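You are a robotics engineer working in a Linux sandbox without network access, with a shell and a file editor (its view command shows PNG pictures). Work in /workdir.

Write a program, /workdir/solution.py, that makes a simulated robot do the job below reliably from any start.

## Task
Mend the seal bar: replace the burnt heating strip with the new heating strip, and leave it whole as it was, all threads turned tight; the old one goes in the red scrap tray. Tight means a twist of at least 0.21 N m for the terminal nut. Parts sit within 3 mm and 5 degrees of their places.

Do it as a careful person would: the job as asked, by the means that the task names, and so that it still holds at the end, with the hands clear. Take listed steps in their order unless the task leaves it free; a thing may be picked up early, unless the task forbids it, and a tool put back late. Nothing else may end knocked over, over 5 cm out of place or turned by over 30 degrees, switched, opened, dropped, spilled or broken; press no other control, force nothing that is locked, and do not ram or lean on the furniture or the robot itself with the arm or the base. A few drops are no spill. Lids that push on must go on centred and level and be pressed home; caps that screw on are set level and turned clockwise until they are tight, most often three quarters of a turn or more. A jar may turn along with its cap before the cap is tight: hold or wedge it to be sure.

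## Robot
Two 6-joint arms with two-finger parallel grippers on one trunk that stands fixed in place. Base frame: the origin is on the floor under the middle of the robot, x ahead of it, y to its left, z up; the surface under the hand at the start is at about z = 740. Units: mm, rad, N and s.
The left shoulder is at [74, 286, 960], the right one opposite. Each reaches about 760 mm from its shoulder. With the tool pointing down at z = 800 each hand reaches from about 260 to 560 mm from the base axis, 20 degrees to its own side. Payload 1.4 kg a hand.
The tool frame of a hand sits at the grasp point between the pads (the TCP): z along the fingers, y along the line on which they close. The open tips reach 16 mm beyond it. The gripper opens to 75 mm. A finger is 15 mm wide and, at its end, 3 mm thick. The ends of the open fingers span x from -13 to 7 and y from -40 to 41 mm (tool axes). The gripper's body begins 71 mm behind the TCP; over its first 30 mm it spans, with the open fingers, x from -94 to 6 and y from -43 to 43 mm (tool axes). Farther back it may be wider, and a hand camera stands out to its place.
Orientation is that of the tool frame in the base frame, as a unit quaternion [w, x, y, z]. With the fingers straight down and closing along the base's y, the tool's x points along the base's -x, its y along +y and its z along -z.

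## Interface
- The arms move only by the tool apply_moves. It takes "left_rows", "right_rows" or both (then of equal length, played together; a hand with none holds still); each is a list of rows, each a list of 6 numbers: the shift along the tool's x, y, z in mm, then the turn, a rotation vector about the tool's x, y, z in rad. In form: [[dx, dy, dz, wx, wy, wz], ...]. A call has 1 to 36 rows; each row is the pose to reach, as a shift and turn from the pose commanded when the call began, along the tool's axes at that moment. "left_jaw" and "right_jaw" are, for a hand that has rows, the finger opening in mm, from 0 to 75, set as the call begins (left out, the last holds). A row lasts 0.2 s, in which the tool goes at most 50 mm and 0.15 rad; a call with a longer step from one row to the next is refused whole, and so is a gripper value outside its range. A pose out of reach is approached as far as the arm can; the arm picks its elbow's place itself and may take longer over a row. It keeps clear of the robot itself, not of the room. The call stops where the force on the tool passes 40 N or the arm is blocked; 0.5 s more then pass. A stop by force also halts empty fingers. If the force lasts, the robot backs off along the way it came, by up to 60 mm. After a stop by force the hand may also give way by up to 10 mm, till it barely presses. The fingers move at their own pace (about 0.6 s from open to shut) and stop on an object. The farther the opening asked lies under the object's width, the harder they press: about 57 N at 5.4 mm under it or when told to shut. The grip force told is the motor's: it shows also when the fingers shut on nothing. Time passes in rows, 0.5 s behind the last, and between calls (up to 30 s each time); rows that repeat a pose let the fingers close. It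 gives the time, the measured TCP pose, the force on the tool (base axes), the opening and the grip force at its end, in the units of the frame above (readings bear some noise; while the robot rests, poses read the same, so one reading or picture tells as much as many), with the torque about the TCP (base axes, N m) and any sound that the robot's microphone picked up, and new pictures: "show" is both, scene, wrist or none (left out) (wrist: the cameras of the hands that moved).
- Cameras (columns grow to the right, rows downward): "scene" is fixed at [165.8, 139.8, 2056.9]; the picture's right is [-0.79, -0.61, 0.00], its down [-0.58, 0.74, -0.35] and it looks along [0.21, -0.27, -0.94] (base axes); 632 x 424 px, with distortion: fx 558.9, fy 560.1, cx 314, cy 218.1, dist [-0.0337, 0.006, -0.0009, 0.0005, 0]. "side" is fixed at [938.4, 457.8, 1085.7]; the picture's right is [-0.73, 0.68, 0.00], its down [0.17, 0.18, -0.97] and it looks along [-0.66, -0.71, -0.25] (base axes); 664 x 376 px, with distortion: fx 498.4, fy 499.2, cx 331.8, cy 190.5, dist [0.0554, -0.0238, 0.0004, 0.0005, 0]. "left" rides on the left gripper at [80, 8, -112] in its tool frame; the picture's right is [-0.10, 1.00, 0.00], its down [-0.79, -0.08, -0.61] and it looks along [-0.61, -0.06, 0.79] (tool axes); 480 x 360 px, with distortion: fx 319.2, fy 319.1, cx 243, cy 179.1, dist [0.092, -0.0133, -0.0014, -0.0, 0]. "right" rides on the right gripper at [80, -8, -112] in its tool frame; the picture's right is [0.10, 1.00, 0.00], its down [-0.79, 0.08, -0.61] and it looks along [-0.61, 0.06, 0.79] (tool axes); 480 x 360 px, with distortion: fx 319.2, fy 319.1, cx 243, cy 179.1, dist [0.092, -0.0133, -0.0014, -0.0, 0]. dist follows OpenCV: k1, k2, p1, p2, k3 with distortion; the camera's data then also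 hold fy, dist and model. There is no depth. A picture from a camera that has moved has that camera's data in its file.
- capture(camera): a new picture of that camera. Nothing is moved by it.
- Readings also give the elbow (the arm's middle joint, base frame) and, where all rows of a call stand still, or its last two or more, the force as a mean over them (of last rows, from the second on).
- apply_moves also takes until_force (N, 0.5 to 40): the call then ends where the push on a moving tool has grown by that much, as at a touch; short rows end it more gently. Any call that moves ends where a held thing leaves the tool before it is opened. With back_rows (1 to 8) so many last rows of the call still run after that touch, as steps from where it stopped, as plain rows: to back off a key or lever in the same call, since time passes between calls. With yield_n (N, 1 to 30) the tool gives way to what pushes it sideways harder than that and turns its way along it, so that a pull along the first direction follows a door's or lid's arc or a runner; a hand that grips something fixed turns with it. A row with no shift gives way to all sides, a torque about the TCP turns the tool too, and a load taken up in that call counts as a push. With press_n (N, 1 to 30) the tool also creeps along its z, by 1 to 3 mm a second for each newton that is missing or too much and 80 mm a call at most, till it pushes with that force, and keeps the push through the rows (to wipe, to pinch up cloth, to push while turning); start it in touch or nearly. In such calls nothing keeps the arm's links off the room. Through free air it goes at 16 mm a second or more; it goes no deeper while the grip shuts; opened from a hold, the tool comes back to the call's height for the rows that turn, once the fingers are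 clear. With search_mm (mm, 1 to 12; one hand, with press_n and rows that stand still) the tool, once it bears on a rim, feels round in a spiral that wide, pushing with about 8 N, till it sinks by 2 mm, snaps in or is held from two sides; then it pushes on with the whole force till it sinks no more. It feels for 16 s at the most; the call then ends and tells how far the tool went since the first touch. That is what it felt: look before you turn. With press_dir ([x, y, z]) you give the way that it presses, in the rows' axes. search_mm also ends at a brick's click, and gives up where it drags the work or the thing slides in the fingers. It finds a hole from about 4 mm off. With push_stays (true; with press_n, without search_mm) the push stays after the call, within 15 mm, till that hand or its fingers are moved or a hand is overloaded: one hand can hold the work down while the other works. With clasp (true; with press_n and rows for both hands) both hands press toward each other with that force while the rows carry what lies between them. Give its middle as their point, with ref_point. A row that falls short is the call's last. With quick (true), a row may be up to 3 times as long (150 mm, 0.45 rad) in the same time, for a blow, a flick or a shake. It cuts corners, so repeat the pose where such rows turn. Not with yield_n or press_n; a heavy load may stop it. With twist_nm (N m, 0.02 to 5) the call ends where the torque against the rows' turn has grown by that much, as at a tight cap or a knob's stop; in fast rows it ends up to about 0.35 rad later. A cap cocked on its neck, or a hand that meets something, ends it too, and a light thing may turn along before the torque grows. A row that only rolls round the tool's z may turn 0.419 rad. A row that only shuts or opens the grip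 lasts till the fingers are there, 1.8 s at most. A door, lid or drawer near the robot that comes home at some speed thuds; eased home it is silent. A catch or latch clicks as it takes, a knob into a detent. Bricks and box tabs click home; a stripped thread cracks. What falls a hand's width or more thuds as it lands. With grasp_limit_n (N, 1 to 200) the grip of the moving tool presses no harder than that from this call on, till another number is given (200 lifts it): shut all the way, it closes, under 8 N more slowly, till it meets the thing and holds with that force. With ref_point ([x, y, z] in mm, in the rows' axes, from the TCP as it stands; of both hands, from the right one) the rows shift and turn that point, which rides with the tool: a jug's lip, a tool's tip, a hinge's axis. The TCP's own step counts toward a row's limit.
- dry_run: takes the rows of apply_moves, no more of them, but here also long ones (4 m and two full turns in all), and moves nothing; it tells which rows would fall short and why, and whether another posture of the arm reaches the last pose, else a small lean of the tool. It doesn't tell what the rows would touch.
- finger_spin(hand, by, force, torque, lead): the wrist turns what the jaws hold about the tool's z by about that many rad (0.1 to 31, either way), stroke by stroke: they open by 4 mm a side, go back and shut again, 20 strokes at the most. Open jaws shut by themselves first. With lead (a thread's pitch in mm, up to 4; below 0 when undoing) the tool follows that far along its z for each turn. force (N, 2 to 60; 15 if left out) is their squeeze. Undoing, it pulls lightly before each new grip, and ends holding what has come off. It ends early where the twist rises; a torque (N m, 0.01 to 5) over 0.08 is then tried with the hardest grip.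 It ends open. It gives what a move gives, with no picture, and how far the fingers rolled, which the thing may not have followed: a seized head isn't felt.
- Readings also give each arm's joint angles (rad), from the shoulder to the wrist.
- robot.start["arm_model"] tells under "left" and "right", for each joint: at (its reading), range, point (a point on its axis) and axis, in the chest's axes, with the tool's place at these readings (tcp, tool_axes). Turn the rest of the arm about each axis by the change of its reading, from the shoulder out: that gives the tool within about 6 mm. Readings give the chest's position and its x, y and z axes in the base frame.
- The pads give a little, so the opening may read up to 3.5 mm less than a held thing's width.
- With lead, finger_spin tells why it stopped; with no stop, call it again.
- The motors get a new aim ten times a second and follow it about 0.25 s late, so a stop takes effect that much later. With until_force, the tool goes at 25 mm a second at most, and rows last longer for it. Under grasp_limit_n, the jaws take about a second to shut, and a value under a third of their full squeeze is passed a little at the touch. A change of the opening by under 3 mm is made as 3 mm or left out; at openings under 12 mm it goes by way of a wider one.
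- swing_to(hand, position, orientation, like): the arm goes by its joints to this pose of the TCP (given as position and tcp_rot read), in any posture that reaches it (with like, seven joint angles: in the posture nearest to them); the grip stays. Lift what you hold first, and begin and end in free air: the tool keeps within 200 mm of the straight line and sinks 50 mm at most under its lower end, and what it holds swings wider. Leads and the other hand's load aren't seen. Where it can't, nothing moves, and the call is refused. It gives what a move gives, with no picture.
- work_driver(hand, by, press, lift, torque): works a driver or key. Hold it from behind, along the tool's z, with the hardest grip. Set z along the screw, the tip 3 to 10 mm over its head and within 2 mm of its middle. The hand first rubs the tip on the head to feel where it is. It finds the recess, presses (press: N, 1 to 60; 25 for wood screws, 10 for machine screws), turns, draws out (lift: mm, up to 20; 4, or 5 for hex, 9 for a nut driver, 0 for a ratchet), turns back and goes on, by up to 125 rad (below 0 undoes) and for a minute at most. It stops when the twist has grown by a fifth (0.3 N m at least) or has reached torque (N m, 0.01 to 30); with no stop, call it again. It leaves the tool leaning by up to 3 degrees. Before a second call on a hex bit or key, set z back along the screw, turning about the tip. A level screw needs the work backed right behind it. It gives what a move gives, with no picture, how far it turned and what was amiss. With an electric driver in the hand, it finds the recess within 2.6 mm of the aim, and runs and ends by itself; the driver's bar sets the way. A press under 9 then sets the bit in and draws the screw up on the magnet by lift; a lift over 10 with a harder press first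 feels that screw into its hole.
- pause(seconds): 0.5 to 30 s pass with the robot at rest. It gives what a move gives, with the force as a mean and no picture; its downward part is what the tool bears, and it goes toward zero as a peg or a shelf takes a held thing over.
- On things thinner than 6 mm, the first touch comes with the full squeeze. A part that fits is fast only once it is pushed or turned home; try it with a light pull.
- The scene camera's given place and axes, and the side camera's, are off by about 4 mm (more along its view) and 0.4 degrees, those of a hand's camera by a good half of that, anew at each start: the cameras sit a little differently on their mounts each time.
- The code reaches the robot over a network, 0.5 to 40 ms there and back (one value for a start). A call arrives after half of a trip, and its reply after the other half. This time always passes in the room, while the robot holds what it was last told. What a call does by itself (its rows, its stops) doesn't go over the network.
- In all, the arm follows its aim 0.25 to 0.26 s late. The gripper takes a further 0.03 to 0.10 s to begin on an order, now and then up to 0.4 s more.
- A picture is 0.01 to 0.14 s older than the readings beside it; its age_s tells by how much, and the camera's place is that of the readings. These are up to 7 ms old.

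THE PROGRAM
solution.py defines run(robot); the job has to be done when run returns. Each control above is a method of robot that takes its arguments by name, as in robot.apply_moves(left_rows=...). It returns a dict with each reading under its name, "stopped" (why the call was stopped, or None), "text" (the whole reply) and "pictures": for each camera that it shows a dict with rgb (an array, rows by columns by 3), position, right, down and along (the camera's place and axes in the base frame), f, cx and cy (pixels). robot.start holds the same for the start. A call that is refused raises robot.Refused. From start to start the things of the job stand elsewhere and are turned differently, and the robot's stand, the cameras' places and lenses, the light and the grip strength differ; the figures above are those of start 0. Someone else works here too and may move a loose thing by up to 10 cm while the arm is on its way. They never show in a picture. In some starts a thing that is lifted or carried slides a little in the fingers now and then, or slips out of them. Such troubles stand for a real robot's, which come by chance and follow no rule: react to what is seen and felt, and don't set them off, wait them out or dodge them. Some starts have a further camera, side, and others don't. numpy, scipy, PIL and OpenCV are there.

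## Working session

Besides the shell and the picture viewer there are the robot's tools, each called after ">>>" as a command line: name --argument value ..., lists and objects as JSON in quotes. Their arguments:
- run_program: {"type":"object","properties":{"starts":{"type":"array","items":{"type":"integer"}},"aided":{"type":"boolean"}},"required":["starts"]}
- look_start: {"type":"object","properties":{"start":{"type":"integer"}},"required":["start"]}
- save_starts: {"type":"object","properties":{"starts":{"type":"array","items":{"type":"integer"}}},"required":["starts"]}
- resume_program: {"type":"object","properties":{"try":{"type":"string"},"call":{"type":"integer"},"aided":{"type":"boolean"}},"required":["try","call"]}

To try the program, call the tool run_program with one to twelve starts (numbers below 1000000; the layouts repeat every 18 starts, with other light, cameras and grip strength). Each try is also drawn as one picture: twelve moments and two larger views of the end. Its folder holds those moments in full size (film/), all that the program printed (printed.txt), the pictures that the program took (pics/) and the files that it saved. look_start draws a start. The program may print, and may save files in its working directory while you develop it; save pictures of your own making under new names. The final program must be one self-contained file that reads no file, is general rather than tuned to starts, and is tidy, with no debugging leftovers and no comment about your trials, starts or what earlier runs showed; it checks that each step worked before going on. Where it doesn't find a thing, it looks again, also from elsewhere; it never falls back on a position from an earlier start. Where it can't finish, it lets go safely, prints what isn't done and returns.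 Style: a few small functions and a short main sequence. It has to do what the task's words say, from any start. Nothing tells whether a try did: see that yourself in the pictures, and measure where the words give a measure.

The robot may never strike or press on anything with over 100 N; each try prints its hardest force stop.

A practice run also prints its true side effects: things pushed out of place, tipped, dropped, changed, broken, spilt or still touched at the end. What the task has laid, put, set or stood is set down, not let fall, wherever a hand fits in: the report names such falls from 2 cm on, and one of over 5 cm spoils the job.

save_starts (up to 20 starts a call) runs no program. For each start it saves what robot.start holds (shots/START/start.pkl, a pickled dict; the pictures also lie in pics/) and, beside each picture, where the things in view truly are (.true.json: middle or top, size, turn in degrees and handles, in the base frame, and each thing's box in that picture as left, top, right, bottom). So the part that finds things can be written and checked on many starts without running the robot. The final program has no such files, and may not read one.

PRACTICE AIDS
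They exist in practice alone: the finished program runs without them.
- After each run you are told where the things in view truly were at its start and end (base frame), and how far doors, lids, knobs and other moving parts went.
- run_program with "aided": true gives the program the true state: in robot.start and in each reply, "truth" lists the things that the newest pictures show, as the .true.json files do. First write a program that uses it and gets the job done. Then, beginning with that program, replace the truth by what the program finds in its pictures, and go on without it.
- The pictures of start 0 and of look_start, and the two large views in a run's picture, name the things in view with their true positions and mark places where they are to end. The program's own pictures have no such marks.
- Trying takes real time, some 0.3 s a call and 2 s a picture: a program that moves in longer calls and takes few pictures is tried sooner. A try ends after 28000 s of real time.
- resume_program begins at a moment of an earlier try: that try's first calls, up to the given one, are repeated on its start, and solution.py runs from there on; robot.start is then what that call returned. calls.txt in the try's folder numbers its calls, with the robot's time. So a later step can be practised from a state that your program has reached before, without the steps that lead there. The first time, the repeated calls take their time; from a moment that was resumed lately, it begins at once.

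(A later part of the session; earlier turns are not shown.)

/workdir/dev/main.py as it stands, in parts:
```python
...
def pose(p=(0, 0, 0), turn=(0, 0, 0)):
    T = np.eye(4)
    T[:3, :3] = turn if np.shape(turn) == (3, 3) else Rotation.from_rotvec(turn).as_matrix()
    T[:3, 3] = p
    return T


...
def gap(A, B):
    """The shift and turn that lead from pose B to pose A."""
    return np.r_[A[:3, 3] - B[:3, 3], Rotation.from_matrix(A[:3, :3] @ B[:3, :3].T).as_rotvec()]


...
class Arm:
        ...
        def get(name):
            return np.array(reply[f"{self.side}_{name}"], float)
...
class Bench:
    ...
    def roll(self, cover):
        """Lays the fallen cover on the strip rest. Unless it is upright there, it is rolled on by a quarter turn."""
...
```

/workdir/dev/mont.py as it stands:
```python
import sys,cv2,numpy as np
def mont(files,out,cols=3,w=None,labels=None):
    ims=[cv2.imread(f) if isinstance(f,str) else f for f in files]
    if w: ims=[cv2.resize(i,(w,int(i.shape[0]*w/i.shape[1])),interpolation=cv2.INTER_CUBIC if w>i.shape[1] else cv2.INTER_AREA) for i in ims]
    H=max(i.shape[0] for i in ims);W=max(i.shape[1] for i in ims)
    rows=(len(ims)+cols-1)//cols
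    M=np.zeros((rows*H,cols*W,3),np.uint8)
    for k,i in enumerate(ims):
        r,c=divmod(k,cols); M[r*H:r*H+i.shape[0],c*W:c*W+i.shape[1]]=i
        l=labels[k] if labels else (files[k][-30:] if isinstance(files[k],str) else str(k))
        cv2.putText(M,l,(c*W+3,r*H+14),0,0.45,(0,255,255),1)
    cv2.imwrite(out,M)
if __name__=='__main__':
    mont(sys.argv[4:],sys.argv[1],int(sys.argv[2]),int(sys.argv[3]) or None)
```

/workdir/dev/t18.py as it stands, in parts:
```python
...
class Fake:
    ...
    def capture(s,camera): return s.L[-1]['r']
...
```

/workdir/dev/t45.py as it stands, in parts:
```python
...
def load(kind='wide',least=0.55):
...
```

```bash
cd /workdir/dev && cat > t99.py <<'E'
import pickle,sys,numpy as np
np.set_printoptions(suppress=True,precision=1,linewidth=200)
log=pickle.load(open('/workdir/runs/%s/log.pkl'%sys.argv[1],'rb'))
for l in log:
    if int(sys.argv[2])<=l['n']<=int(sys.argv[3]):
        r=l['r'];kw=l.get('kw',{})
        print(l['n'],l['call'],{k:(len(v) if k.endswith('rows') else v) for k,v in kw.items()},'t',r.get('t'),r.get('stopped'))
        for s in 'left','right':
            if s+'_rows' in kw: print('    ',s,r[s+'_position'],r[s+'_opening'],r[s+'_grasp_force'],r[s+'_ft_force'])
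        print('    ',[ (k,r[k]) for k in r if not k.startswith(('left_','right_','chest')) and k not in ('t','text','pictures','truth','stopped')])
        if r.get('pictures'): print('    ',[(t['centre'],t.get('tilt')) for t in r['truth'] if 'nut' in t['name']])
E
python t99.py 067_start3109 56 65; sed -n 180,220p dbg.py
```

```text
56 apply_moves {'right_rows': 17, 'right_jaw': 0.0} t 203.5 None
     right [554.0, -26.3, 826.5] 26.2 51.5 [0.3, 1.9, 0.5]
     [("right joints allow a turn about the tool's z of", [0.349, -0.873])]
57 apply_moves {'right_rows': 18, 'right_jaw': 40.0} t 207.9 None
     right [544.7, -13.2, 824.7] 40.3 0.0 [-5.7, -5.3, 1.0]
     [("right joints allow a turn about the tool's z of", [0.873, -0.524])]
58 apply_moves {'right_rows': 17, 'right_jaw': 0.0} t 212.1 None
     right [553.6, -27.0, 826.1] 26.4 50.8 [-9.2, -1.7, -0.3]
     [("right joints allow a turn about the tool's z of", [0.349, -0.873])]
59 apply_moves {'right_rows': 18, 'right_jaw': 40.0} t 216.6 None
     right [546.5, -13.2, 824.1] 40.5 0.2 [5.3, 4.4, 0.1]
     [("right joints allow a turn about the tool's z of", [0.873, -0.524])]
60 apply_moves {'right_rows': 17, 'right_jaw': 0.0} t 220.7 None
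     right [556.9, -28.0, 826.3] 26.4 51.2 [-7.7, -1.9, -1.8]
     [("right joints allow a turn about the tool's z of", [0.349, -0.873])]
61 apply_moves {'right_rows': 4, 'right_jaw': 44.0} t 222.2 None
     right [556.5, -28.5, 847.6] 44.5 0.0 [-0.8, 0.1, -2.0]
     [("right joints allow a turn about the tool's z of", [0.349, -0.873])]
62 capture {'camera': 'right'} t None None
     [('taken', '')]
     [([632.0, -51.0, 761.0], 128), ([328.0, -247.0, 802.0], 0)]
63 apply_moves {'right_rows': 1, 'right_jaw': 55.0} t 224.1 None
     right [556.6, -28.7, 851.2] 55.5 0.1 [-1.2, -0.4, -0.8]
     [("right joints allow a turn about the tool's z of", [0.349, -0.873])]
64 apply_moves {'right_rows': 24} t 229.5 None
     right [80.0, -503.8, 1004.2] 55.5 0.1 [0.9, -2.3, 0.9]
     [("right joints allow a turn about the tool's z of", [2.269, -2.094])]
65 capture {'camera': 'scene'} t None None
     [('taken', '')]
     [([774.0, -140.0, 748.0], 0), ([328.0, -247.0, 802.0], 0), ([-84.0, -460.0, 748.0], 0)]
    finally:
        pickle.dump(R.log,open('log.pkl','wb'));pickle.dump(FITS,open('fits.pkl','wb'))
TRACE=0
def trace(A,what):
    if TRACE:
        r=R.capture(camera=A.side);cv2.imwrite(f'tr_{R.n:03d}.jpg',r['pictures'][A.side]['rgb'][...,::-1])
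        say('    trace',R.n,what,'tip z %.1f'%carry(A.where(),(0,0,14.7))[2],R.truths('end clamp','terminal'))
@patch(Bench,'stroke')
def _(old,B,A,*a,**k):
    r=old(B,A,*a,**k);trace(A,'stroke');return r
@patch(Bench,'swing_back')
def _(old,B,A,*a,**k):
    r=old(B,A,*a,**k);trace(A,'back');return r
@patch(Bench,'creep')
def _(old,B,A,*a,**k):
    r=old(B,A,*a,**k)
    if r: trace(A,'crept')
    return r

def touch(B):
    "how deep are the fingertips truly"
    nut=B.nuts[0]
    for A in B.arms:
        for lean in deg([0,30]):
            H=B.heights()
            c=[(A.strain(T,H)+min(abs(norm(s[:2,3]-e[:2])-80)+abs(gap(s,flat(yaw=np.arctan2(*(e-s[:3,3])[1::-1])))[5])*60 for e in carry(B.bar.place,[(-140,0,0),(140,0,0)]))/20,T) for s in B.spots(nut) if norm(s[:2,3]-B.bar.place[:2,3])<260 for T in [s@pinch((0,0,0),0,lean)]]
            cost,T=min(c,key=lambda x:x[0])
            if cost>4: continue
            B.use(A,T[:3,3]);A.goto(up(T,110),jaw=30);B.look(A);A.goto(up(T,25));B.look(A)
            zs=[]
            for z in (8,6,4,2,0,-2,-4,-6):
                A.move(up(T,z),pace=2);zs.append(carry(A.where(),(-1.2+6.1*lean,0,14.7))[2]-TABLE)
            B.look(A)
            say('TOUCH',A.side,'lean %.0f'%np.degrees(lean),np.array(zs),'seen',np.array([min(p.corners()[:,2]) for p in A.hand()[:2]])-TABLE,'F',R.log[-2]['r'][A.side+'_ft_force'])
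            A.rise()
    B.withdraw()

def drop(A):
    last['drop']=None;P=A.load.place
    for jaw in (A.opening+3.5,0): A.read(R.apply_moves(**{A.side+'_rows':[[0]*6],A.side+'_jaw':float(jaw)}))
    R.pause(seconds=2);R.capture(camera='scene')
```

```bash
cd /workdir/dev && sed -n 556,810p main.py
```

```text
        return strain if strain == np.inf else strain + 0.3 * min(15, self.strain(up(T, TABLE + CARRY + 25 - T[2, 3]), heights))

    def read(self, reply):
        """Takes in the readings of a reply and gives the angles of the motors."""
        def get(name):
            return np.array(reply[f"{self.side}_{name}"], float)
        T = pose(get("position"), Rotation.from_quat(np.roll(get("tcp_rot"), -1)).as_matrix())
        motors = self.solve(T, get("joint angles")[self.JOINTS])[0]
        self.link = np.clip(self.link, motors[0] - self.PLAY, motors[0] + self.PLAY)
        self.q, self.opening, self.twist = np.r_[self.link, motors[1:]], float(get("opening")), get("moment")[2]
        self.place_load()
        return motors

    def halt(self, reply):
        """After a stop the robot aims at about where the arm has got to; what that is off by has to be learnt anew."""
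        self.aim, self.gain = self.read(reply), 0.6

    def state(self, q):
        """The posture, the count of moves and how each source of error moves the tool."""
        T, J = self.chain(q)
        weight = (levered(T[:3, :3] @ (-5, 0, -110)) @ J)[2] / 100
        sources = np.c_[J, J * weight, levered(T[:3, 3] - [400, 0, TABLE]), block_diag(T[:3, :3], T[:3, :3])]
        return q[None], np.array([self.moves]), sources[None]

    def where(self):
        return nudge(self.chain(self.q)[0], self.errors.mean(self.state(self.q)))

    def misread(self, T, q):
        """The pose that is read when the tool is truly at T, in a posture near q."""
        return nudge(T, -self.errors.mean(self.state(q)))

    def place_load(self):
        if self.load:
            self.load.place = self.where() @ self.hold

    def pinches(self):
        """Whether the fingers are shut on something of the width that they were after."""
        return -3.5 < self.opening - self.width < 0.7

    def holds(self):
        return self.load is not None and abs(self.opening - self.width) < 4

    def unload(self, place):
        """Notes that the load now rests at the place, and gives it."""
        part, self.load = self.load, None
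        part.place, part.astray = place, False
        return part

    def holding(self, place, z=0.0, spot=(0, 0), rise=0.0, sway=0.0):
        """The pose of the tool that has the load z over a place and at a spot along that place's axes. The far end of a
        long load is higher by `rise` and to the side by `sway`."""
        tail = self.load.tail
        turn = np.array([0, -rise, sway]) / (2 * tail or np.inf)
        return up(place, z) @ pose((spot[0] - tail, spot[1], 0), turn) @ flat(tail) @ inv(self.hold)

    def hand(self):
        T = self.where()
        return [Part("finger", FINGERS[s], T @ flat(y=s * self.opening / 2)) for s in ENDS] + [Part("palm", PALM, T)]

    def polar(self, T):
        """A pose as its bearing, its heading from there, and the shift and turn that are left without these two."""
        bearing = self.bearing(T[:3, 3])
        T = inv(flat(*self.points[0], bearing)) @ T
        heading = np.arctan2(-T[0, 1], T[1, 1])
        return np.r_[bearing, heading, T[:3, 3], gap(flat(yaw=-heading) @ T, DOWN)[3:]]

    def poses(self, rows):
        """The poses whose polar forms are the rows."""
        bearing, heading = (Rotation.from_rotvec(rows[:, [k]] * (0, 0, 1)) for k in (0, 1))
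        T = np.tile(np.eye(4), (len(rows), 1, 1))
        T[:, :3, :3] = (bearing * heading * Rotation.from_rotvec(rows[:, 5:])).as_matrix()
        T[:, :3, 3] = self.points[0] + bearing.apply(rows[:, 2:5])
        return T @ DOWN

    def route(self, start, goal, spine=((0, 0, 0),)):
        """The cost of the best way between two poses, and the poses that it leads through. To get past things that may be
        tall, the hand is drawn towards the shoulder. A long load, given by points along it, stays level and off the robot."""
        ends, best = np.array([self.polar(start), self.polar(goal)]), (np.inf, [])
        inner = ends * np.repeat([1, len(spine) > 1], [5, 3])
        inner[:, 2], inner[:, 4] = 190 + 150 * norm(inner[:, 5:], axis=1), TABLE + 160 - self.points[0, 2]
        for share in np.linspace(0, 1, 6):
            via = ends + share * (inner - ends)
            way = self.poses(np.concatenate(np.linspace([ends[0], *via], [*via, ends[1]], 16, axis=1)))
            points = np.r_[self.HULL, spine] @ way[:, :3, :3].transpose(0, 2, 1) + way[:, None, :3, 3]
            if share > best[0] or share and (np.abs(points[:, len(self.HULL):, :2]) + 25 < BEAM[:2]).all(2).any():
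                break
            cost = share + (self.hazards[cell_of(points[1:])] * norm(np.diff(points, axis=0), axis=2)).max(1).sum() / 15
            if cost < best[0]:
                best = cost, self.poses(via) if share else []
        return best

    def track(self, goals, pace):
        """The joint angles along a way through the goals that curves round the shoulder."""
        T, q, path = self.where(), self.q, []
        for goal in goals:
            start, end, v = self.polar(T), self.polar(goal), gap(goal, T)
            count = int(max(norm(v[:3]) / pace, norm(v[3:]) / 0.14, abs(sum((end - start)[:2])) / 0.14)) + 1
            for point in self.poses(np.linspace(start, end, count + 1)[1:]):
                for _ in range(2):
                    q, miss = self.solve(self.misread(point, q), q)
                if miss > 15:
                    raise Mishap(f"the {self.side} arm cannot reach its goal")
                path.append(q)
            T = goal
        return path

    def led(self, path):
        """Adds to each joint the lead that its friction asks for."""
        reach = norm(self.where()[:2, 3] - self.points[0, :2])
        slack = np.array([6.5, 3 + 0.025 * reach, 7, 5, 5.7, 5.3]) * 1e-3
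        lead, aims = np.clip(self.aim - self.bias - self.q, -slack, slack), []
        for before, q in zip([self.q] + path, path):
            lead = np.clip(lead + (q - before) / 0.0015 * slack, -slack, slack)
            aims.append(q + lead + self.bias)
        return aims

    def split(self, a, b):
        v = gap(self.chain(a)[0], self.chain(b)[0])
        if norm(v[:3]) < 48 and norm(v[3:]) < 0.148:
            return [b]
        return self.split(a, (a + b) / 2) + self.split((a + b) / 2, b)

    def send(self, aims, **options):
        """Plays the aims of the joints as rows. Gives why they were stopped, if they were."""
        while aims:
            steps = [q for a, b in zip([self.aim] + aims, aims) for q in self.split(a, b)]
            back, batch, aims = inv(self.chain(self.aim)[0]), steps[:36], steps[36:]
            rows = [gap(back @ self.chain(q)[0], np.eye(4)).round(7).tolist() for q in batch]
            reply = self.robot.apply_moves(**{f"{self.side}_rows": rows}, **options)
            self.moves += 1
            if reply["stopped"]:
                self.halt(reply)
                self.other.halt(reply)
                return reply["stopped"]
            if "out of reach" in reply["text"]:
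                self.halt(reply)
                continue
            for self.aim in batch:
                self.link = np.clip(self.link, self.aim[0] - 2 * self.PLAY, self.aim[0] + 2 * self.PLAY)
            self.read(reply)
        return None

    def move(self, *goals, pace=35.0, jaw=None, twist=None):
        """Sets the fingers, if asked to, and then passes through the goals. Only a given twist may cut that short."""
        path, options = self.track(goals, pace), {}
        if jaw is not None:
            options[f"{self.side}_jaw"] = float(jaw)
        if twist:
            options["twist_nm"] = twist
        stopped = self.send([self.aim] * (jaw is not None) + self.led(path), **options)
        if stopped and not twist:
            raise Mishap(stopped)
        return path

    def goto(self, *goals, **options):
        """A move through free air, from which the arm also learns how it sags."""
        before = self.q
        target = self.move(*goals, **options)[-1]
        self.bias += self.gain * np.clip(target - self.q, -0.012, 0.012) * (np.abs(self.q - before) > 0.004)
        self.gain = max(0.2, 0.75 * self.gain)

    def travel(self, goal, **options):
        """A move over the bench that keeps clear of what may be tall."""
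        load = [carry(self.hold, self.load.spine)] if self.load else []
        self.goto(*self.route(self.where(), goal, *load)[1], goal, **options)

    def rise(self, pace=20.0):
        """Straight up, till the fingertips or what they hold can pass over everything on the bench."""
        lowest = self.load.corners()[:, 2].min() if self.load else self.where()[2, 3] - 15
        if lowest < TABLE + CARRY - 5:
            self.move(up(self.where(), TABLE + CARRY - lowest), pace=pace)

    def folded(self, bearing):
        return flat(*self.points[0, :2], 0, bearing) @ pinch((190, 0, TABLE + 250))

    def tuck(self, aside=0.0):
        """Folds the arm up near its shoulder, out of the way of the other arm and of the scene camera."""
        self.rise()
        bearing = self.waiting - aside * np.sign(self.points[0, 1])
        self.goto(self.folded(self.bearing(self.where()[:3, 3])), self.folded(bearing), pace=45)
        self.aside = aside

    def picture(self):
        """Takes a picture by the hand's camera. The fingertips in the first one tell how the camera sits."""
        self.view = View(self.robot.capture(camera=self.side)["pictures"][self.side], self.where() @ self.mount)
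        if not self.errors.errors:
            T, hand = self.where(), self.hand()
            frame = pose(self.view.place[:3, 3], T[:3, :3])
            motion, share, _ = fit(self.view, hand[:2], hand[2:], frame, leeway(2.5, 2.5, 2.5, 0, 0, 0))
            if share > 0.35:
                self.mount = inv(motion @ T) @ self.view.place
                self.view.place = T @ self.mount

    def doubt(self):
        return 2 * self.errors.doubt(self.state(self.q)) + leeway(0.5, 0.5, 0.5, 0.15, 0.15, 0.15)

    def learn(self, seen, info, doubt):
        """Takes in the pose at which the tool was seen, given a doubt about the things that showed it."""
        noise = 2 * inv(info + inv(leeway(50, 50, 50, 10, 10, 10))) + leeway(0.18, 0.18, 0.18, 0.08, 0.08, 0.08)
        self.errors.learn(self.state(self.q), gap(seen, self.chain(self.q)[0]), noise + doubt)
        self.place_load()
        self.view.place = self.where() @ self.mount

    def orient(self, firm, slack, others):
        """Corrects the arm by the firm parts in the last picture; the slack ones help to find them. Tells whether they
        were seen clearly."""
        T, others, doubt = self.where(), others + self.hand(), self.doubt()
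        wide = 6 * doubt + leeway(2, 2, 2, 0.7, 0.7, 0.7) if self.errors.errors else doubt
        rough, share, _ = wary_fit(self.view, firm + slack, others, pose(T[:3, 3]), doubt, wide, 0.04)
        firm, slack = ([part.moved(rough) for part in parts] for parts in (firm, slack))
        fine, sure, info = fit(self.view, firm, slack + others, pose((rough @ T)[:3, 3]), leeway(3, 3, 3, 1, 1, 1), 0)
        clear = min(share, sure) > SEEN and max(share, sure) > CLEAR
        if clear:
            self.learn(inv(fine @ rough) @ T, info, 0)
        return clear

    def sight(self, movers, others, doubt, tries=600, least=SEEN):
        """Fits standing parts to the last picture and shares the misfit out between the arm's error and the parts'
        place. Gives the motion that corrects that place, or None if the picture does not show them."""
        T, place = self.where(), movers[0].place
        there, back = levered(place[:3, 3] - T[:3, 3]), levered(T[:3, 3] - place[:3, 3])
        both = doubt + there @ self.doubt() @ there.T
        motion, share, info = fit(self.view, movers, others + self.hand(), pose(place[:3, 3]), both, tries)
        if share < least:
            return None
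        self.learn(nudge(T, -back @ gap(motion @ place, place)), there.T @ info @ there, back @ doubt @ back.T)
        free = np.diag(doubt) > np.diag(leeway(0.2, 0.2, 0.2, 0.01, 0.01, 0.01))
        return nudge(place, gap(self.where() @ inv(T) @ motion @ place, place) * free) @ inv(place)

    def sight_load(self, others):
        """Finds how the load sits in the fingers; it may have slid down."""
        def tried(slide):
            motion, share, _ = wary_fit(self.view, [self.load.moved(slide)], others, slide @ pads, firm, slid, 0.15)
            return motion @ slide, share

        T, others = self.where(), others + self.hand()
        if not self.holds():
            raise Mishap(f"the {self.load.name} has left the fingers")
        self.load.place, pads = T @ self.gripped, T @ flat(z=12)
        firm = leeway(1, 0.4, 0.5, 0.4, 0.4, 0.4)
        slid = firm + np.pad(9 * np.outer(T[2, :3], T[2, :3]), (0, 3))
        motion, share = tried(np.eye(4))
        if share < CLEAR or gap(motion @ pads, pads)[2] > 3:
            lower = max((tried(flat(z=-drop)) for drop in (7, 14)), key=lambda found: found[1])
            motion, share = lower if lower[1] > min(share + 0.15, 0.6) else (motion, share)
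        if share > SEEN:
            self.hold = inv(T) @ motion @ self.load.place
            if norm(gap(motion @ pads, pads)[:3]) > 3:
                self.gripped = self.hold
        self.place_load()


# ---------------------------------------------------------------- the bench

class Bench:
```

```bash
cd /workdir/runs && grep -l "STEP 2" 0[3-6]*/dbg.txt | wc -l; grep -H "MISHAP.*\(nut_height\|stroke\|unscrew\)" 0[3-6]*/dbg.txt | cut -c1-150
```

```text
184
031_start48/dbg.txt:  MISHAP 52 the end clamp is not seen at its place look<nut_height<unscrew<persist
031_start48/dbg.txt:  MISHAP 108 the end clamp is not seen at its place look<nut_height<unscrew<persist
031_start48/dbg.txt:  MISHAP 166 the end clamp is not seen at its place look<nut_height<unscrew<persist
033_start66/dbg.txt:  MISHAP 120 the end clamp is not seen at its place pin<look<nut_height
033_start66/dbg.txt:  MISHAP 167 the end clamp is not seen at its place pin<look<nut_height
033_start66/dbg.txt:  MISHAP 216 the end clamp is not seen at its place pin<look<nut_height
033_start66/dbg.txt:  MISHAP 263 the end clamp is not seen at its place pin<look<nut_height
033_start66/dbg.txt:  MISHAP 310 the end clamp is not seen at its place pin<look<nut_height
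033_start66/dbg.txt:  MISHAP 357 the end clamp is not seen at its place pin<look<nut_height
033_start71/dbg.txt:  MISHAP 121 the end clamp is not seen at its place pin<look<nut_height
033_start71/dbg.txt:  MISHAP 168 the end clamp is not seen at its place pin<look<nut_height
038_start6/dbg.txt:  MISHAP 141 the nut has not come up unscrew<persist
040_start114/dbg.txt:  MISHAP 70 the right arm cannot reach its goal track<move<nut_height<unscrew<persist
042_start0/dbg.txt:  MISHAP 50 stopped in row 9 (right hand): the held thing left the tool; the commanded pose is now the measured one move<stroke<uns
042_start0/dbg.txt:  MISHAP 64 stopped in row 12 (right hand): the held thing left the tool; the commanded pose is now the measured one move<stroke<un
042_start0/dbg.txt:  MISHAP 81 stopped in row 12 (right hand): the held thing left the tool; the commanded pose is now the measured one move<stroke<un
042_start0/dbg.txt:  MISHAP 93 stopped in row 8 (right hand): the held thing left the tool; the commanded pose is now the measured one move<stroke<uns
043_start112/dbg.txt:  MISHAP 716 stopped in row 11 (right hand): the held thing left the tool; the commanded pose is now the measured one move<stroke
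043_start112/dbg.txt:  MISHAP 728 stopped in row 10 (right hand): the held thing left the tool; the commanded pose is now the measured one move<stroke
044_start154/dbg.txt:  MISHAP 52 the nut has not come up unscrew<take_off<persist
061_start591/dbg.txt:  MISHAP 23 the fingers missed the nut stroke<unscrew<take_off<persist
067_start3109/dbg.txt:  MISHAP 62 the terminal nut is not seen at its place pin<look<nut_height
```

```bash
cd /workdir/dev && python mont.py /workdir/view/a.jpg 2 640 /workdir/runs/067_start3109/ov_020.jpg /workdir/runs/067_start3109/ov_062.jpg; ls /workdir/runs/067_start3109/pics | head -20; sed -n 118,240p main.py
```

```text
000_left.json
000_left.png
000_right.json
000_right.png
000_scene.json
000_scene.png
000_side.json
000_side.png
004_scene.json
004_scene.png
007_scene.json
007_scene.png
010_scene.json
010_scene.png
014_right.json
014_right.png
017_right.json
017_right.png
019_right.json
019_right.png
# ---------------------------------------------------------------- models

GREEN, STEEL, BRASS, BLACK = (105, 135, 115), (150, 150, 150), (140, 105, 25), (35, 36, 38)
TAN, MICA, BURNT, BROWN, RED = (145, 105, 62), (170, 155, 120), (70, 50, 42), (62, 36, 28), (130, 35, 35)
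PLATE, SHADE = (151, 151, 151), (72, 52, 31)
FLANKS = {BRASS: (90, 85, 25), PLATE: GREEN}    # upright faces of metal mirror the bench


def tone(colour):
    return np.log(np.add(colour, 20.0))


class Solid:
    """A convex body, with points along its edges (place, step to the next one, normals of both faces)."""

    def __init__(self, corners, colour, spacing=3.0):
        hull = ConvexHull(corners)
        self.corners, self.planes = hull.points[hull.vertices], np.unique(hull.equations.round(6), axis=0)
        self.tones = tone(np.where(np.abs(self.planes[:, 2:3]) > 0.5, colour, FLANKS.get(colour, colour)))
        rows = []
        for (i, k), j in np.ndenumerate(hull.neighbors):
            n1, n2 = hull.equations[[i, j], :3]
            if spacing and i < j and n1 @ n2 < 0.9999:
                a, b = hull.points[np.delete(hull.simplices[i], k)]
                count = int(norm(b - a) / spacing) + 1
                rows += [[a + (b - a) * (s + 0.5) / count, (b - a) / count, n1, n2] for s in range(count)]
        self.edges = np.reshape(rows, (-1, 4, 3))


def box(x, y, z, colour, spacing=3.0):
    return Solid([(a, b, c) for a in x for b in y for c in z], colour, spacing)


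def disc(x, radius, z, colour):
    turns = np.linspace(0, 2 * np.pi, 32 if radius > 6 else 16, endpoint=False)
    return Solid([(x + radius * np.cos(a), radius * np.sin(a), c) for a in turns for c in z], colour, 2.0)


def finger(side):
    """Only the tip has edges to be looked for; the rest just hides things."""
    cuts = [(14.7, -7, 0, 2.7), (-8, -26.4, 0.3, 6.7), (-45, -64, 0.3, 21), (-70, -94, -2, 30)]
    rings = [[(x, side * y, z) for x in (4.6, back) for y in (inner, outer)] for z, back, inner, outer in cuts]
    return [Solid(rings[k] + rings[k + 1], BLACK, 0 if k else 1.5) for k in range(3)]


ENDS = (1, -1)
YAWS = [flat(yaw=k * np.pi / 9) for k in range(18)]
FINGERS = {side: finger(side) for side in ENDS}
PALM = [box((-94, 6), (-70, 70), (-100, -60), BLACK, 0)]
STAND = [box((-82, 160), (-430, 430), (793, 858), BLACK, 0)]
JIG = [box((-189.7, 189.7), (-33.5, 33.5), (0, 4), PLATE, 5)] + [
    box(np.multiply(a, x), np.multiply(b, y), (4, 18.7), STEEL)
    for a in ENDS for b in ENDS for x, y in (((161.5, 179), (19.5, 25.1)), ((179, 184.2), (2.5, 25.1)))]
BAR = [box((-175, 175), (-15.8, 15.8), (4, 26), STEEL, 4), box((-148, 148), (-3.5, 3.5), (26, 36), BROWN, 4)] + [
    disc(a * STUD, *rest) for a in ENDS
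    for rest in ((10, (26, 36), BROWN), (2.95, (36, STUD_TOP), STEEL))]
EYELETS = [disc(a * STUD, 11, (0.5, 3.6), BRASS) for a in ENDS]
NEW_STRIP, OLD_STRIP = ([box((-148.5, 148.5), (-7, 7), (0, 4), colour, 4)] + EYELETS for colour in (MICA, BURNT))
COVER = [box((-144, 144), (-10.9, 10.9), (13, 16), TAN), box((-130, 130), (-8, 8), (12.98, 13), SHADE, 0)] + [
    box((-x, x), np.multiply(a, y), *rest) for a in ENDS
    for x, y, *rest in ((144, (8, 10.9), (0, 13), TAN), (130, (7.98, 8), (0.02, 13), SHADE, 0))]
CLAMP = [box((-12.8, 13), (-12.8, 12.8), (0.3, 13.7), BLACK, 2), box((13, 25.8), (-12.8, 12.8), (3.5, 13.7), BLACK, 2),
         disc(0, 3.7, (0.28, 13.72), (8, 8, 8))]
NUT = [disc(0, 13.85, (5.3, 15.7), BRASS), disc(0, 7, (0, 5.3), BRASS), disc(0, 3.6, (-0.02, 15.72), (55, 52, 20))]
REST = [box((-102, 102), (-13, 13), (0, 3), PLATE, 5)] + [box((a * 102, a * 118), (-50, 50), (0, 14), PLATE) for a in ENDS]
TRAY = [box((-186, 186), (-39, 39), (0, 4), RED, 0)] + [    # only the outside of its rim shows as an edge
    box(np.multiply(a, x), np.multiply(a, y), z, RED, spacing) for a in ENDS for x, y, z, spacing in (
        ((-186, 186), (35, 41.5), (0, 24), 0), ((-176, 176), (41, 41.8), (22, 24), 5),
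        ((183, 189), (-38, 38), (0, 24), 0), ((188.5, 189.3), (-28, 28), (22, 24), 3))]


def lengthwise(xs, z):
    """Grips at some points along a long part."""
    return [((x, 0, z), 0) for x in xs]


class Part:
    """A thing and its place. `turns` are the yaws at which it looks the same, `falls` the other ways in which it can
    lie, `span` its three sizes between the fingers, `grips` the points and headings at which the fingertips may
    hold it, `spare` more of these that only serve off the bar, `core` the point by which it is turned over, `seat` its
    place on the bar, `rims` the levels at which it may catch on the way there and `tail` the distance to the end of a
    long part."""

    def __init__(self, name, solids, place=None, turns=2, falls=(), span=(), grips=(), spare=(), core=(0, 0, 0),
                 seat=np.eye(4), rims=(), tail=0.0):
        self.name, self.solids, self.place = name, solids, place
        self.span, self.grips, self.spare, self.core, self.seat, self.tail = span, grips, spare, core, seat, tail
        self.rims = np.subtract(rims, seat[2, 3])
        self.spine = np.outer(np.linspace(-tail, tail, 7 if tail else 1), (1, 0, 0))
        self.turns = [flat(yaw=2 * np.pi * k / turns) for k in range(turns)]
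        self.rests = [pose(turn=np.radians((roll, pitch, 0))) for roll, pitch in ((0, 0), *falls)]
        self.lay = self.refuge = None     # where it last lay, and where it can be set down
        self.lost = self.astray = False   # whether it has to be found anew, and whether it may lie askew on something
        self.undone = 0.0                 # the turns by which it is unscrewed

    def at(self, place):
        twin = copy(self)
        twin.place = place
        return twin

    def moved(self, motion):
        return self.at(motion @ self.place)

    def corners(self):
        return carry(self.place, np.concatenate([solid.corners for solid in self.solids]))

    def width(self, grip):
        return norm(self.span * grip[:3, 1])

    def resting(self, place, level):
        """The place, raised or lowered till the part touches the level."""
        return up(place, level - self.at(place).corners()[:, 2].min())

    def upright(self):
        """The place that the part would have if it had not rolled over."""
        rest = max(self.rests, key=lambda rest: rest[2, :3] @ self.place[2, :3])
        return self.place @ inv(self.resting(pose(self.core) @ rest @ inv(pose(self.core)), 0))

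    def fallen(self):
        return self.astray or self.place[2, 2] < 0.999


# ---------------------------------------------------------------- seeing
```

```bash
cd /workdir && cat > solution.py <<'E'
import pickle,cv2
def run(robot):
    log={l['n']:l for l in pickle.load(open('/workdir/runs/067_start3109/log.pkl','rb'))}
    def see(tag):
        r=robot.capture(camera='right');cv2.imwrite(f'x_{tag}.jpg',r['pictures']['right']['rgb'][...,::-1])
        print(tag,[(t['name'][-5:],t['centre'],t.get('tilt')) for t in r['truth'] if 'nut' in t['name'] or 'seal bar' in t['name']])
    see('57')
    for n in 58,59,60:
        robot.apply_moves(**log[n]['kw']);see(str(n))
    robot.apply_moves(right_rows=[[0]*6],right_jaw=44.0);see('open')
    robot.apply_moves(**log[61]['kw']);see('61')
E
```

```text
(no output)
```

>>> resume_program --try "067_start3109" --call 57 --aided true

```text
start 3109: the program ran to its end; ended at 223 s after 11 calls; force stops 0; side effects: none; picture: runs/068_start3109/film.png
truly, at the start (base frame, mm): new heating strip middle [494.0, -194.0, 756.0], turned -137.0 degrees; non-stick cover middle [439.0, -135.0, 775.0], turned -135.0 degrees; end clamp middle [546.0, -29.0, 787.0], turned -135.0 degrees; end clamp middle [333.0, -242.0, 787.0], turned 45.0 degrees; terminal nut middle [551.0, -23.0, 802.0], turned -135.0 degrees; terminal nut middle [327.0, -247.0, 802.0], turned -135.0 degrees; burnt heating strip middle [439.0, -135.0, 778.0], turned -135.0 degrees; scrap top [316.0, -110.0, 744.0], turned -131.0 degrees; red scrap tray middle [316.0, -110.0, 752.0], turned -131.0 degrees; seal bar middle [439.0, -135.0, 775.0], turned -135.0 degrees; strip rest middle [511.0, -213.0, 747.0], turned -137.0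 degrees; figure eight type block middle [128.0, -479.0, 761.0], turned -135.0 degrees; figure seven type block middle [175.0, -525.0, 761.0], turned -135.0 degrees; type tray middle [87.0, -473.0, 746.0], turned -135.0 degrees; leaflet middle [601.0, -418.0, 873.0], turned -125.0 degrees; slash type block middle [46.0, -467.0, 761.0], turned -135.0 degrees
truly, at the end (base frame, mm): new heating strip middle [494.0, -194.0, 756.0], turned -137.0 degrees; non-stick cover middle [440.0, -136.0, 775.0], turned -135.0 degrees; end clamp middle [546.0, -29.0, 787.0], turned -134.0 degrees; end clamp middle [333.0, -241.0, 787.0], turned 45.0 degrees; terminal nut middle [552.0, -24.0, 808.0], turned 140.0 degrees; terminal nut middle [328.0, -247.0, 802.0], turned -135.0 degrees; burnt heating strip middle [440.0, -135.0, 778.0], turned -135.0 degrees; scrap top [316.0, -110.0, 744.0], turned -131.0 degrees; seal bar middle [440.0, -135.0, 775.0], turned -135.0 degrees; strip rest middle [511.0, -213.0, 747.0], turned -137.0 degrees; red scrap tray middle [316.0, -110.0, 752.0], turned -131.0 degrees; leaflet middle [601.0, -418.0, 873.0], turned -125.0 degrees
57 [('l nut', [552.0, -24.0, 808.0], 0), ('l nut', [328.0, -247.0, 802.0], 0), ('l bar', [440.0, -135.0, 775.0], 0)]
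58 [('l nut', [552.0, -23.0, 808.0], 2), ('l nut', [328.0, -247.0, 802.0], 0), ('l bar', [440.0, -135.0, 775.0], 0)]
59 [('l nut', [552.0, -23.0, 808.0], 0), ('l nut', [328.0, -247.0, 802.0], 0), ('l bar', [440.0, -135.0, 775.0], 0)]
60 [('l nut', [552.0, -24.0, 808.0], 1), ('l nut', [328.0, -247.0, 802.0], 0), ('l bar', [440.0, -135.0, 775.0], 0)]
open [('l nut', [552.0, -24.0, 808.0], 0), ('l nut', [328.0, -247.0, 802.0], 0), ('l bar', [440.0, -135.0, 775.0], 0)]
61 [('l nut', [552.0, -24.0, 808.0], 0), ('l nut', [328.0, -247.0, 802.0], 0), ('l bar', [440.0, -135.0, 775.0], 0)]
```

```bash
cd /workdir && cat > solution.py <<'E'
import pickle,cv2
def run(robot):
    log={l['n']:l for l in pickle.load(open('/workdir/dev/small3109.pkl','rb'))}
    def see(tag):
        r=robot.capture(camera='right');cv2.imwrite(f'x_{tag}.jpg',r['pictures']['right']['rgb'][...,::-1])
        print(tag,[(t['name'][-5:],t['centre'],t.get('tilt')) for t in r['truth'] if 'nut' in t['name'] or 'seal bar' in t['name']])
    print(log[61]['kw'],robot.start['t'])
    r=robot.apply_moves(**log[61]['kw']);print(r['t']);see('61')
E
python - <<'E'
import pickle
log=pickle.load(open('/workdir/runs/067_start3109/log.pkl','rb'))
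pickle.dump([dict(n=l['n'],kw=l.get('kw')) for l in log],open('/workdir/dev/small3109.pkl','wb'))
print([l['r']['text'] for l in log if l['n']==61][0])
E
```

```text
t: 222.2
left_position: [252.2, 301.4, 1006.5]
left_tcp_rot: [0.01, -0.009, 1.0, 0.004]
left_ft_force: [1.3, -0.9, 0.8]
left_moment: [-0.01, 0.03, 0.04]
left_opening: 75.0
left_grasp_force: 0.0
left_joint angles: [-0.002, -0.148, 0.0, 1.854, 1.417, 1.58, 0.016]
left_elbow: [41.0, 299.8, 1220.9]
right_position: [556.5, -28.5, 847.6]
right_tcp_rot: [-0.248, 0.675, -0.655, -0.231]
right_ft_force: [-0.8, 0.1, -2.0]
right_moment: [-0.01, -0.03, -0.03]
right_opening: 44.5
right_grasp_force: 0.0
right_joint angles: [0.384, 1.11, 0.0, 0.714, 1.004, 0.942, -1.115]
right_elbow: [298.2, -203.9, 1077.0]
right joints allow a turn about the tool's z of: [0.349, -0.873]
chest position: [-0.1, 0.2, 959.8]
chest axes: [[1.0, 0.0, 0.0], [0.0, 1.0, 0.0], [0.0, 0.0, 1.0]]
```

>>> resume_program --try "067_start3109" --call 60 --aided true

```text
start 3109: the program ran to its end; ended at 222 s after 2 calls; force stops 0; side effects: none; picture: runs/069_start3109/film.png
truly, at the start (base frame, mm): new heating strip middle [494.0, -194.0, 756.0], turned -137.0 degrees; non-stick cover middle [439.0, -135.0, 775.0], turned -135.0 degrees; end clamp middle [546.0, -29.0, 787.0], turned -135.0 degrees; end clamp middle [333.0, -242.0, 787.0], turned 45.0 degrees; terminal nut middle [551.0, -23.0, 802.0], turned -135.0 degrees; terminal nut middle [327.0, -247.0, 802.0], turned -135.0 degrees; burnt heating strip middle [439.0, -135.0, 778.0], turned -135.0 degrees; scrap top [316.0, -110.0, 744.0], turned -131.0 degrees; red scrap tray middle [316.0, -110.0, 752.0], turned -131.0 degrees; seal bar middle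 [439.0, -135.0, 775.0], turned -135.0 degrees; strip rest middle [511.0, -213.0, 747.0], turned -137.0 degrees; figure eight type block middle [128.0, -479.0, 761.0], turned -135.0 degrees; figure seven type block middle [175.0, -525.0, 761.0], turned -135.0 degrees; type tray middle [87.0, -473.0, 746.0], turned -135.0 degrees; leaflet middle [601.0, -418.0, 873.0], turned -125.0 degrees; slash type block middle [46.0, -467.0, 761.0], turned -135.0 degrees
truly, at the end (base frame, mm): new heating strip middle [494.0, -194.0, 756.0], turned -137.0 degrees; non-stick cover middle [440.0, -136.0, 775.0], turned -135.0 degrees; end clamp middle [546.0, -30.0, 787.0], turned -132.0 degrees; end clamp middle [333.0, -242.0, 787.0], turned 45.0 degrees; terminal nut middle [658.0, -62.0, 765.0], turned 32.0 degrees; terminal nut middle [328.0, -247.0, 802.0], turned -135.0 degrees; burnt heating strip middle [440.0, -135.0, 778.0], turned -135.0 degrees; scrap top [316.0, -110.0, 744.0], turned -131.0 degrees; seal bar middle [440.0, -135.0, 775.0], turned -135.0 degrees; strip rest middle [511.0, -213.0, 747.0], turned -137.0 degrees; red scrap tray middle [316.0, -110.0, 752.0], turned -131.0 degrees; leaflet middle [601.0, -418.0, 873.0], turned -125.0 degrees
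{'right_rows': [[-0.0, -0.0, 0.0, -0.0, -0.0, -0.0], [-13.5188107, -2.5370894, -16.4846713, 0.019578, -0.0028167, -0.01399], [-18.1609092, -2.4948663, -22.1854723, 0.0196487, -0.0028259, -0.014067], [-22.7967413, -2.4490128, -27.8840435, 0.0197145, -0.0028297, -0.0141242]], 'right_jaw': 44.0} 220.7
222.3
61 [('l nut', [658.0, -62.0, 765.0], 140), ('l nut', [328.0, -247.0, 802.0], 0), ('l bar', [440.0, -135.0, 775.0], 0)]
```

```bash
cd /workdir && cat > solution.py <<'E'
import pickle,cv2
def run(robot):
    log={l['n']:l for l in pickle.load(open('/workdir/dev/small3109.pkl','rb'))}
    def see(tag):
        r=robot.capture(camera='right');cv2.imwrite(f'x_{tag}.jpg',r['pictures']['right']['rgb'][...,::-1])
        print(tag,[(t['name'][-5:],t['centre'],t.get('tilt')) for t in r['truth'] if 'nut' in t['name'] or 'seal bar' in t['name']])
    see('60')
    r=robot.apply_moves(right_rows=[[0]*6],right_jaw=44.0);print(r['t'],r['right_position']);see('open')
E
```

```text
(no output)
```

>>> resume_program --try "067_start3109" --call 60 --aided true

```text
start 3109: the program ran to its end; ended at 222 s after 3 calls; force stops 0; side effects: sb nut is still touched; picture: runs/070_start3109/film.png
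truly, at the start (base frame, mm): new heating strip middle [494.0, -194.0, 756.0], turned -137.0 degrees; non-stick cover middle [439.0, -135.0, 775.0], turned -135.0 degrees; end clamp middle [546.0, -29.0, 787.0], turned -135.0 degrees; end clamp middle [333.0, -242.0, 787.0], turned 45.0 degrees; terminal nut middle [551.0, -23.0, 802.0], turned -135.0 degrees; terminal nut middle [327.0, -247.0, 802.0], turned -135.0 degrees; burnt heating strip middle [439.0, -135.0, 778.0], turned -135.0 degrees; scrap top [316.0, -110.0, 744.0], turned -131.0 degrees; red scrap tray middle [316.0, -110.0, 752.0], turned -131.0 degrees; seal bar middle [439.0, -135.0, 775.0], turned -135.0 degrees; strip rest middle [511.0, -213.0, 747.0], turned -137.0 degrees; figure eight type block middle [128.0, -479.0, 761.0], turned -135.0 degrees; figure seven type block middle [175.0, -525.0, 761.0], turned -135.0 degrees; type tray middle [87.0, -473.0, 746.0], turned -135.0 degrees; leaflet middle [601.0, -418.0, 873.0], turned -125.0 degrees; slash type block middle [46.0, -467.0, 761.0], turned -135.0 degrees
truly, at the end (base frame, mm): new heating strip middle [494.0, -194.0, 756.0], turned -137.0 degrees; non-stick cover middle [440.0, -136.0, 775.0], turned -135.0 degrees; end clamp middle [546.0, -30.0, 787.0], turned -132.0 degrees; end clamp middle [333.0, -242.0, 787.0], turned 45.0 degrees; terminal nut middle [569.0, -23.0, 807.0], turned 84.0 degrees; terminal nut middle [328.0, -247.0, 802.0], turned -135.0 degrees; burnt heating strip middle [440.0, -135.0, 778.0], turned -135.0 degrees; scrap top [316.0, -110.0, 744.0], turned -131.0 degrees; seal bar middle [440.0, -135.0, 775.0], turned -135.0 degrees; strip rest middle [511.0, -213.0, 747.0], turned -137.0 degrees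; red scrap tray middle [316.0, -110.0, 752.0], turned -131.0 degrees; leaflet middle [601.0, -418.0, 873.0], turned -125.0 degrees
60 [('l nut', [555.0, -25.0, 814.0], 1), ('l nut', [328.0, -247.0, 802.0], 0), ('l bar', [440.0, -135.0, 775.0], 0)]
221.7 [558.4, -27.2, 826.9]
open [('l nut', [569.0, -23.0, 807.0], 97), ('l nut', [328.0, -247.0, 802.0], 0), ('l bar', [440.0, -135.0, 775.0], 0)]
```

```bash
cd /workdir && cat > solution.py <<'E'
import pickle,cv2
def run(robot):
    log={l['n']:l for l in pickle.load(open('/workdir/dev/small3109.pkl','rb'))}
    def see(tag):
        r=robot.capture(camera='right');cv2.imwrite(f'x_{tag}.jpg',r['pictures']['right']['rgb'][...,::-1])
        print(tag,[(t['name'][-5:],t['centre'],t.get('tilt')) for t in r['truth'] if 'nut' in t['name'] or 'seal bar' in t['name']])
    rows=log[60]['kw']['right_rows']
    for r in rows: print([round(x,1) for x in r[:3]])
    r=robot.apply_moves(right_rows=rows[:1]*2+rows,right_jaw=0.0);print(r['t'],r['right_position']);see('60')
E
```

```text
(no output)
```

>>> resume_program --try "067_start3109" --call 59 --aided true

```text
start 3109: the program ran to its end; ended at 221 s after 2 calls; force stops 0; side effects: sb nut is still touched; picture: runs/071_start3109/film.png
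truly, at the start (base frame, mm): new heating strip middle [494.0, -194.0, 756.0], turned -137.0 degrees; non-stick cover middle [439.0, -135.0, 775.0], turned -135.0 degrees; end clamp middle [546.0, -29.0, 787.0], turned -135.0 degrees; end clamp middle [333.0, -242.0, 787.0], turned 45.0 degrees; terminal nut middle [551.0, -23.0, 802.0], turned -135.0 degrees; terminal nut middle [327.0, -247.0, 802.0], turned -135.0 degrees; burnt heating strip middle [439.0, -135.0, 778.0], turned -135.0 degrees; scrap top [316.0, -110.0, 744.0], turned -131.0 degrees; red scrap tray middle [316.0, -110.0, 752.0], turned -131.0 degrees; seal bar middle [439.0, -135.0, 775.0], turned -135.0 degrees; strip rest middle [511.0, -213.0, 747.0], turned -137.0 degrees; figure eight type block middle [128.0, -479.0, 761.0], turned -135.0 degrees; figure seven type block middle [175.0, -525.0, 761.0], turned -135.0 degrees; type tray middle [87.0, -473.0, 746.0], turned -135.0 degrees; leaflet middle [601.0, -418.0, 873.0], turned -125.0 degrees; slash type block middle [46.0, -467.0, 761.0], turned -135.0 degrees
truly, at the end (base frame, mm): new heating strip middle [494.0, -194.0, 756.0], turned -137.0 degrees; non-stick cover middle [440.0, -136.0, 775.0], turned -135.0 degrees; end clamp middle [546.0, -29.0, 787.0], turned -134.0 degrees; end clamp middle [333.0, -242.0, 787.0], turned 45.0 degrees; terminal nut middle [552.0, -24.0, 810.0], turned 140.0 degrees; terminal nut middle [328.0, -247.0, 802.0], turned -135.0 degrees; burnt heating strip middle [440.0, -135.0, 778.0], turned -135.0 degrees; scrap top [316.0, -110.0, 744.0], turned -131.0 degrees; seal bar middle [440.0, -135.0, 775.0], turned -135.0 degrees; strip rest middle [511.0, -213.0, 747.0], turned -137.0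 degrees; red scrap tray middle [316.0, -110.0, 752.0], turned -131.0 degrees; leaflet middle [601.0, -418.0, 873.0], turned -125.0 degrees
[0.0, -0.0, 0.0]
[-12.7, -0.8, -6.0]
[-13.5, -1.7, -6.3]
[-14.4, -2.6, -6.5]
[-15.3, -3.4, -6.5]
[-16.3, -4.1, -6.4]
[-17.2, -4.8, -6.2]
[-18.3, -5.3, -6.0]
[-19.3, -5.7, -5.6]
[-10.5, -8.1, 5.8]
[-11.6, -8.2, 6.2]
[-12.8, -8.0, 6.6]
[-14.0, -7.7, 7.0]
[-15.3, -7.2, 7.3]
[-16.5, -6.4, 7.6]
[-17.7, -5.6, 7.9]
[-18.6, -4.6, 8.2]
221.1 [553.8, -27.0, 825.3]
60 [('l nut', [552.0, -24.0, 810.0], 2), ('l nut', [328.0, -247.0, 802.0], 0), ('l bar', [440.0, -135.0, 775.0], 0)]
```

```bash
cd /workdir && cat > solution.py <<'E'
import pickle,cv2,numpy as np
from scipy.spatial.transform import Rotation as Ro
import sys
sys.path.insert(0,'/workdir/dev')
from main import pose,gap,inv,up
def run(robot):
    log={l['n']:l for l in pickle.load(open('/workdir/dev/small3109.pkl','rb'))}
    def see(tag):
        r=robot.capture(camera='right')
        print(tag,[(t['centre'],t.get('tilt')) for t in r['truth'] if 'nut' in t['name']][0])
    rows=log[60]['kw']['right_rows']
    R0=Ro.from_quat(np.roll(robot.start['right_tcp_rot'],-1)).as_matrix();down=R0.T@[0,0,-1]
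    cur=np.eye(4)
    def go(Ts,**k):
        nonlocal cur
        r=robot.apply_moves(right_rows=[gap(inv(cur)@T,np.eye(4)).round(6).tolist() for T in Ts],**k);cur=Ts[-1];return r
    back=log[59]['kw']['right_rows'];B=[pose(r[:3],r[3:]) for r in back];B=[inv(B[-1])@T for T in B]
    for extra in 4,2,0,0:
        Ts=[np.eye(4)]+[pose(np.array(r[:3])+extra*down,r[3:]) for r in rows[1:]]
        r=go(Ts[:4],right_jaw=0.0);see(f'{extra} a {r["right_position"]}')
        r=go(Ts[4:9]);see(f'{extra} b {r["right_position"]}')
        r=go(Ts[9:]);see(f'{extra} c {r["right_position"]} {r["right_ft_force"]}')
        go([cur]*3+B[1:],right_jaw=40.0)
E
```

```text
(no output)
```

>>> resume_program --try "067_start3109" --call 59 --aided true

```text
start 3109: the program ran to its end; ended at 256 s after 28 calls; force stops 0; side effects: none; picture: runs/072_start3109/film.png
truly, at the start (base frame, mm): new heating strip middle [494.0, -194.0, 756.0], turned -137.0 degrees; non-stick cover middle [439.0, -135.0, 775.0], turned -135.0 degrees; end clamp middle [546.0, -29.0, 787.0], turned -135.0 degrees; end clamp middle [333.0, -242.0, 787.0], turned 45.0 degrees; terminal nut middle [551.0, -23.0, 802.0], turned -135.0 degrees; terminal nut middle [327.0, -247.0, 802.0], turned -135.0 degrees; burnt heating strip middle [439.0, -135.0, 778.0], turned -135.0 degrees; scrap top [316.0, -110.0, 744.0], turned -131.0 degrees; red scrap tray middle [316.0, -110.0, 752.0], turned -131.0 degrees; seal bar middle [439.0, -135.0, 775.0], turned -135.0 degrees; strip rest middle [511.0, -213.0, 747.0], turned -137.0 degrees; figure eight type block middle [128.0, -479.0, 761.0], turned -135.0 degrees; figure seven type block middle [175.0, -525.0, 761.0], turned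 -135.0 degrees; type tray middle [87.0, -473.0, 746.0], turned -135.0 degrees; leaflet middle [601.0, -418.0, 873.0], turned -125.0 degrees; slash type block middle [46.0, -467.0, 761.0], turned -135.0 degrees
truly, at the end (base frame, mm): new heating strip middle [494.0, -194.0, 756.0], turned -137.0 degrees; non-stick cover middle [440.0, -136.0, 775.0], turned -135.0 degrees; end clamp middle [546.0, -29.0, 787.0], turned -134.0 degrees; end clamp middle [333.0, -241.0, 787.0], turned 45.0 degrees; terminal nut middle [552.0, -24.0, 808.0], turned 149.0 degrees; terminal nut middle [328.0, -247.0, 802.0], turned -135.0 degrees; burnt heating strip middle [440.0, -135.0, 778.0], turned -135.0 degrees; scrap top [316.0, -110.0, 744.0], turned -131.0 degrees; seal bar middle [440.0, -135.0, 775.0], turned -135.0 degrees; strip rest middle [511.0, -213.0, 747.0], turned -137.0 degrees; red scrap tray middle [316.0, -110.0, 752.0], turned -131.0 degrees; leaflet middle [601.0, -418.0, 873.0], turned -125.0 degrees
4 a [546.5, -19.3, 824.5] ([552.0, -24.0, 808.0], 1)
4 b [547.1, -23.5, 825.7] ([552.0, -24.0, 808.0], 1)
4 c [553.4, -26.9, 823.5] [-4.9, -1.1, -1.3] ([552.0, -24.0, 808.0], 2)
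2 a [546.1, -18.9, 827.6] ([552.0, -23.0, 808.0], 1)
2 b [547.3, -23.4, 828.9] ([552.0, -24.0, 808.0], 1)
2 c [553.8, -26.8, 826.2] [-7.9, -2.5, -0.7] ([552.0, -24.0, 808.0], 2)
0 a [545.9, -19.1, 827.4] ([552.0, -24.0, 808.0], 0)
0 b [546.7, -23.7, 828.7] ([552.0, -24.0, 808.0], 1)
0 c [553.9, -27.6, 825.8] [-9.7, -2.1, 0.2] ([552.0, -24.0, 808.0], 2)
0 a [546.9, -19.0, 827.9] ([552.0, -23.0, 808.0], 0)
0 b [547.9, -22.6, 828.8] ([552.0, -23.0, 808.0], 0)
0 c [553.8, -26.1, 826.8] [-1.0, 1.2, -0.9] ([552.0, -24.0, 808.0], 1)
```

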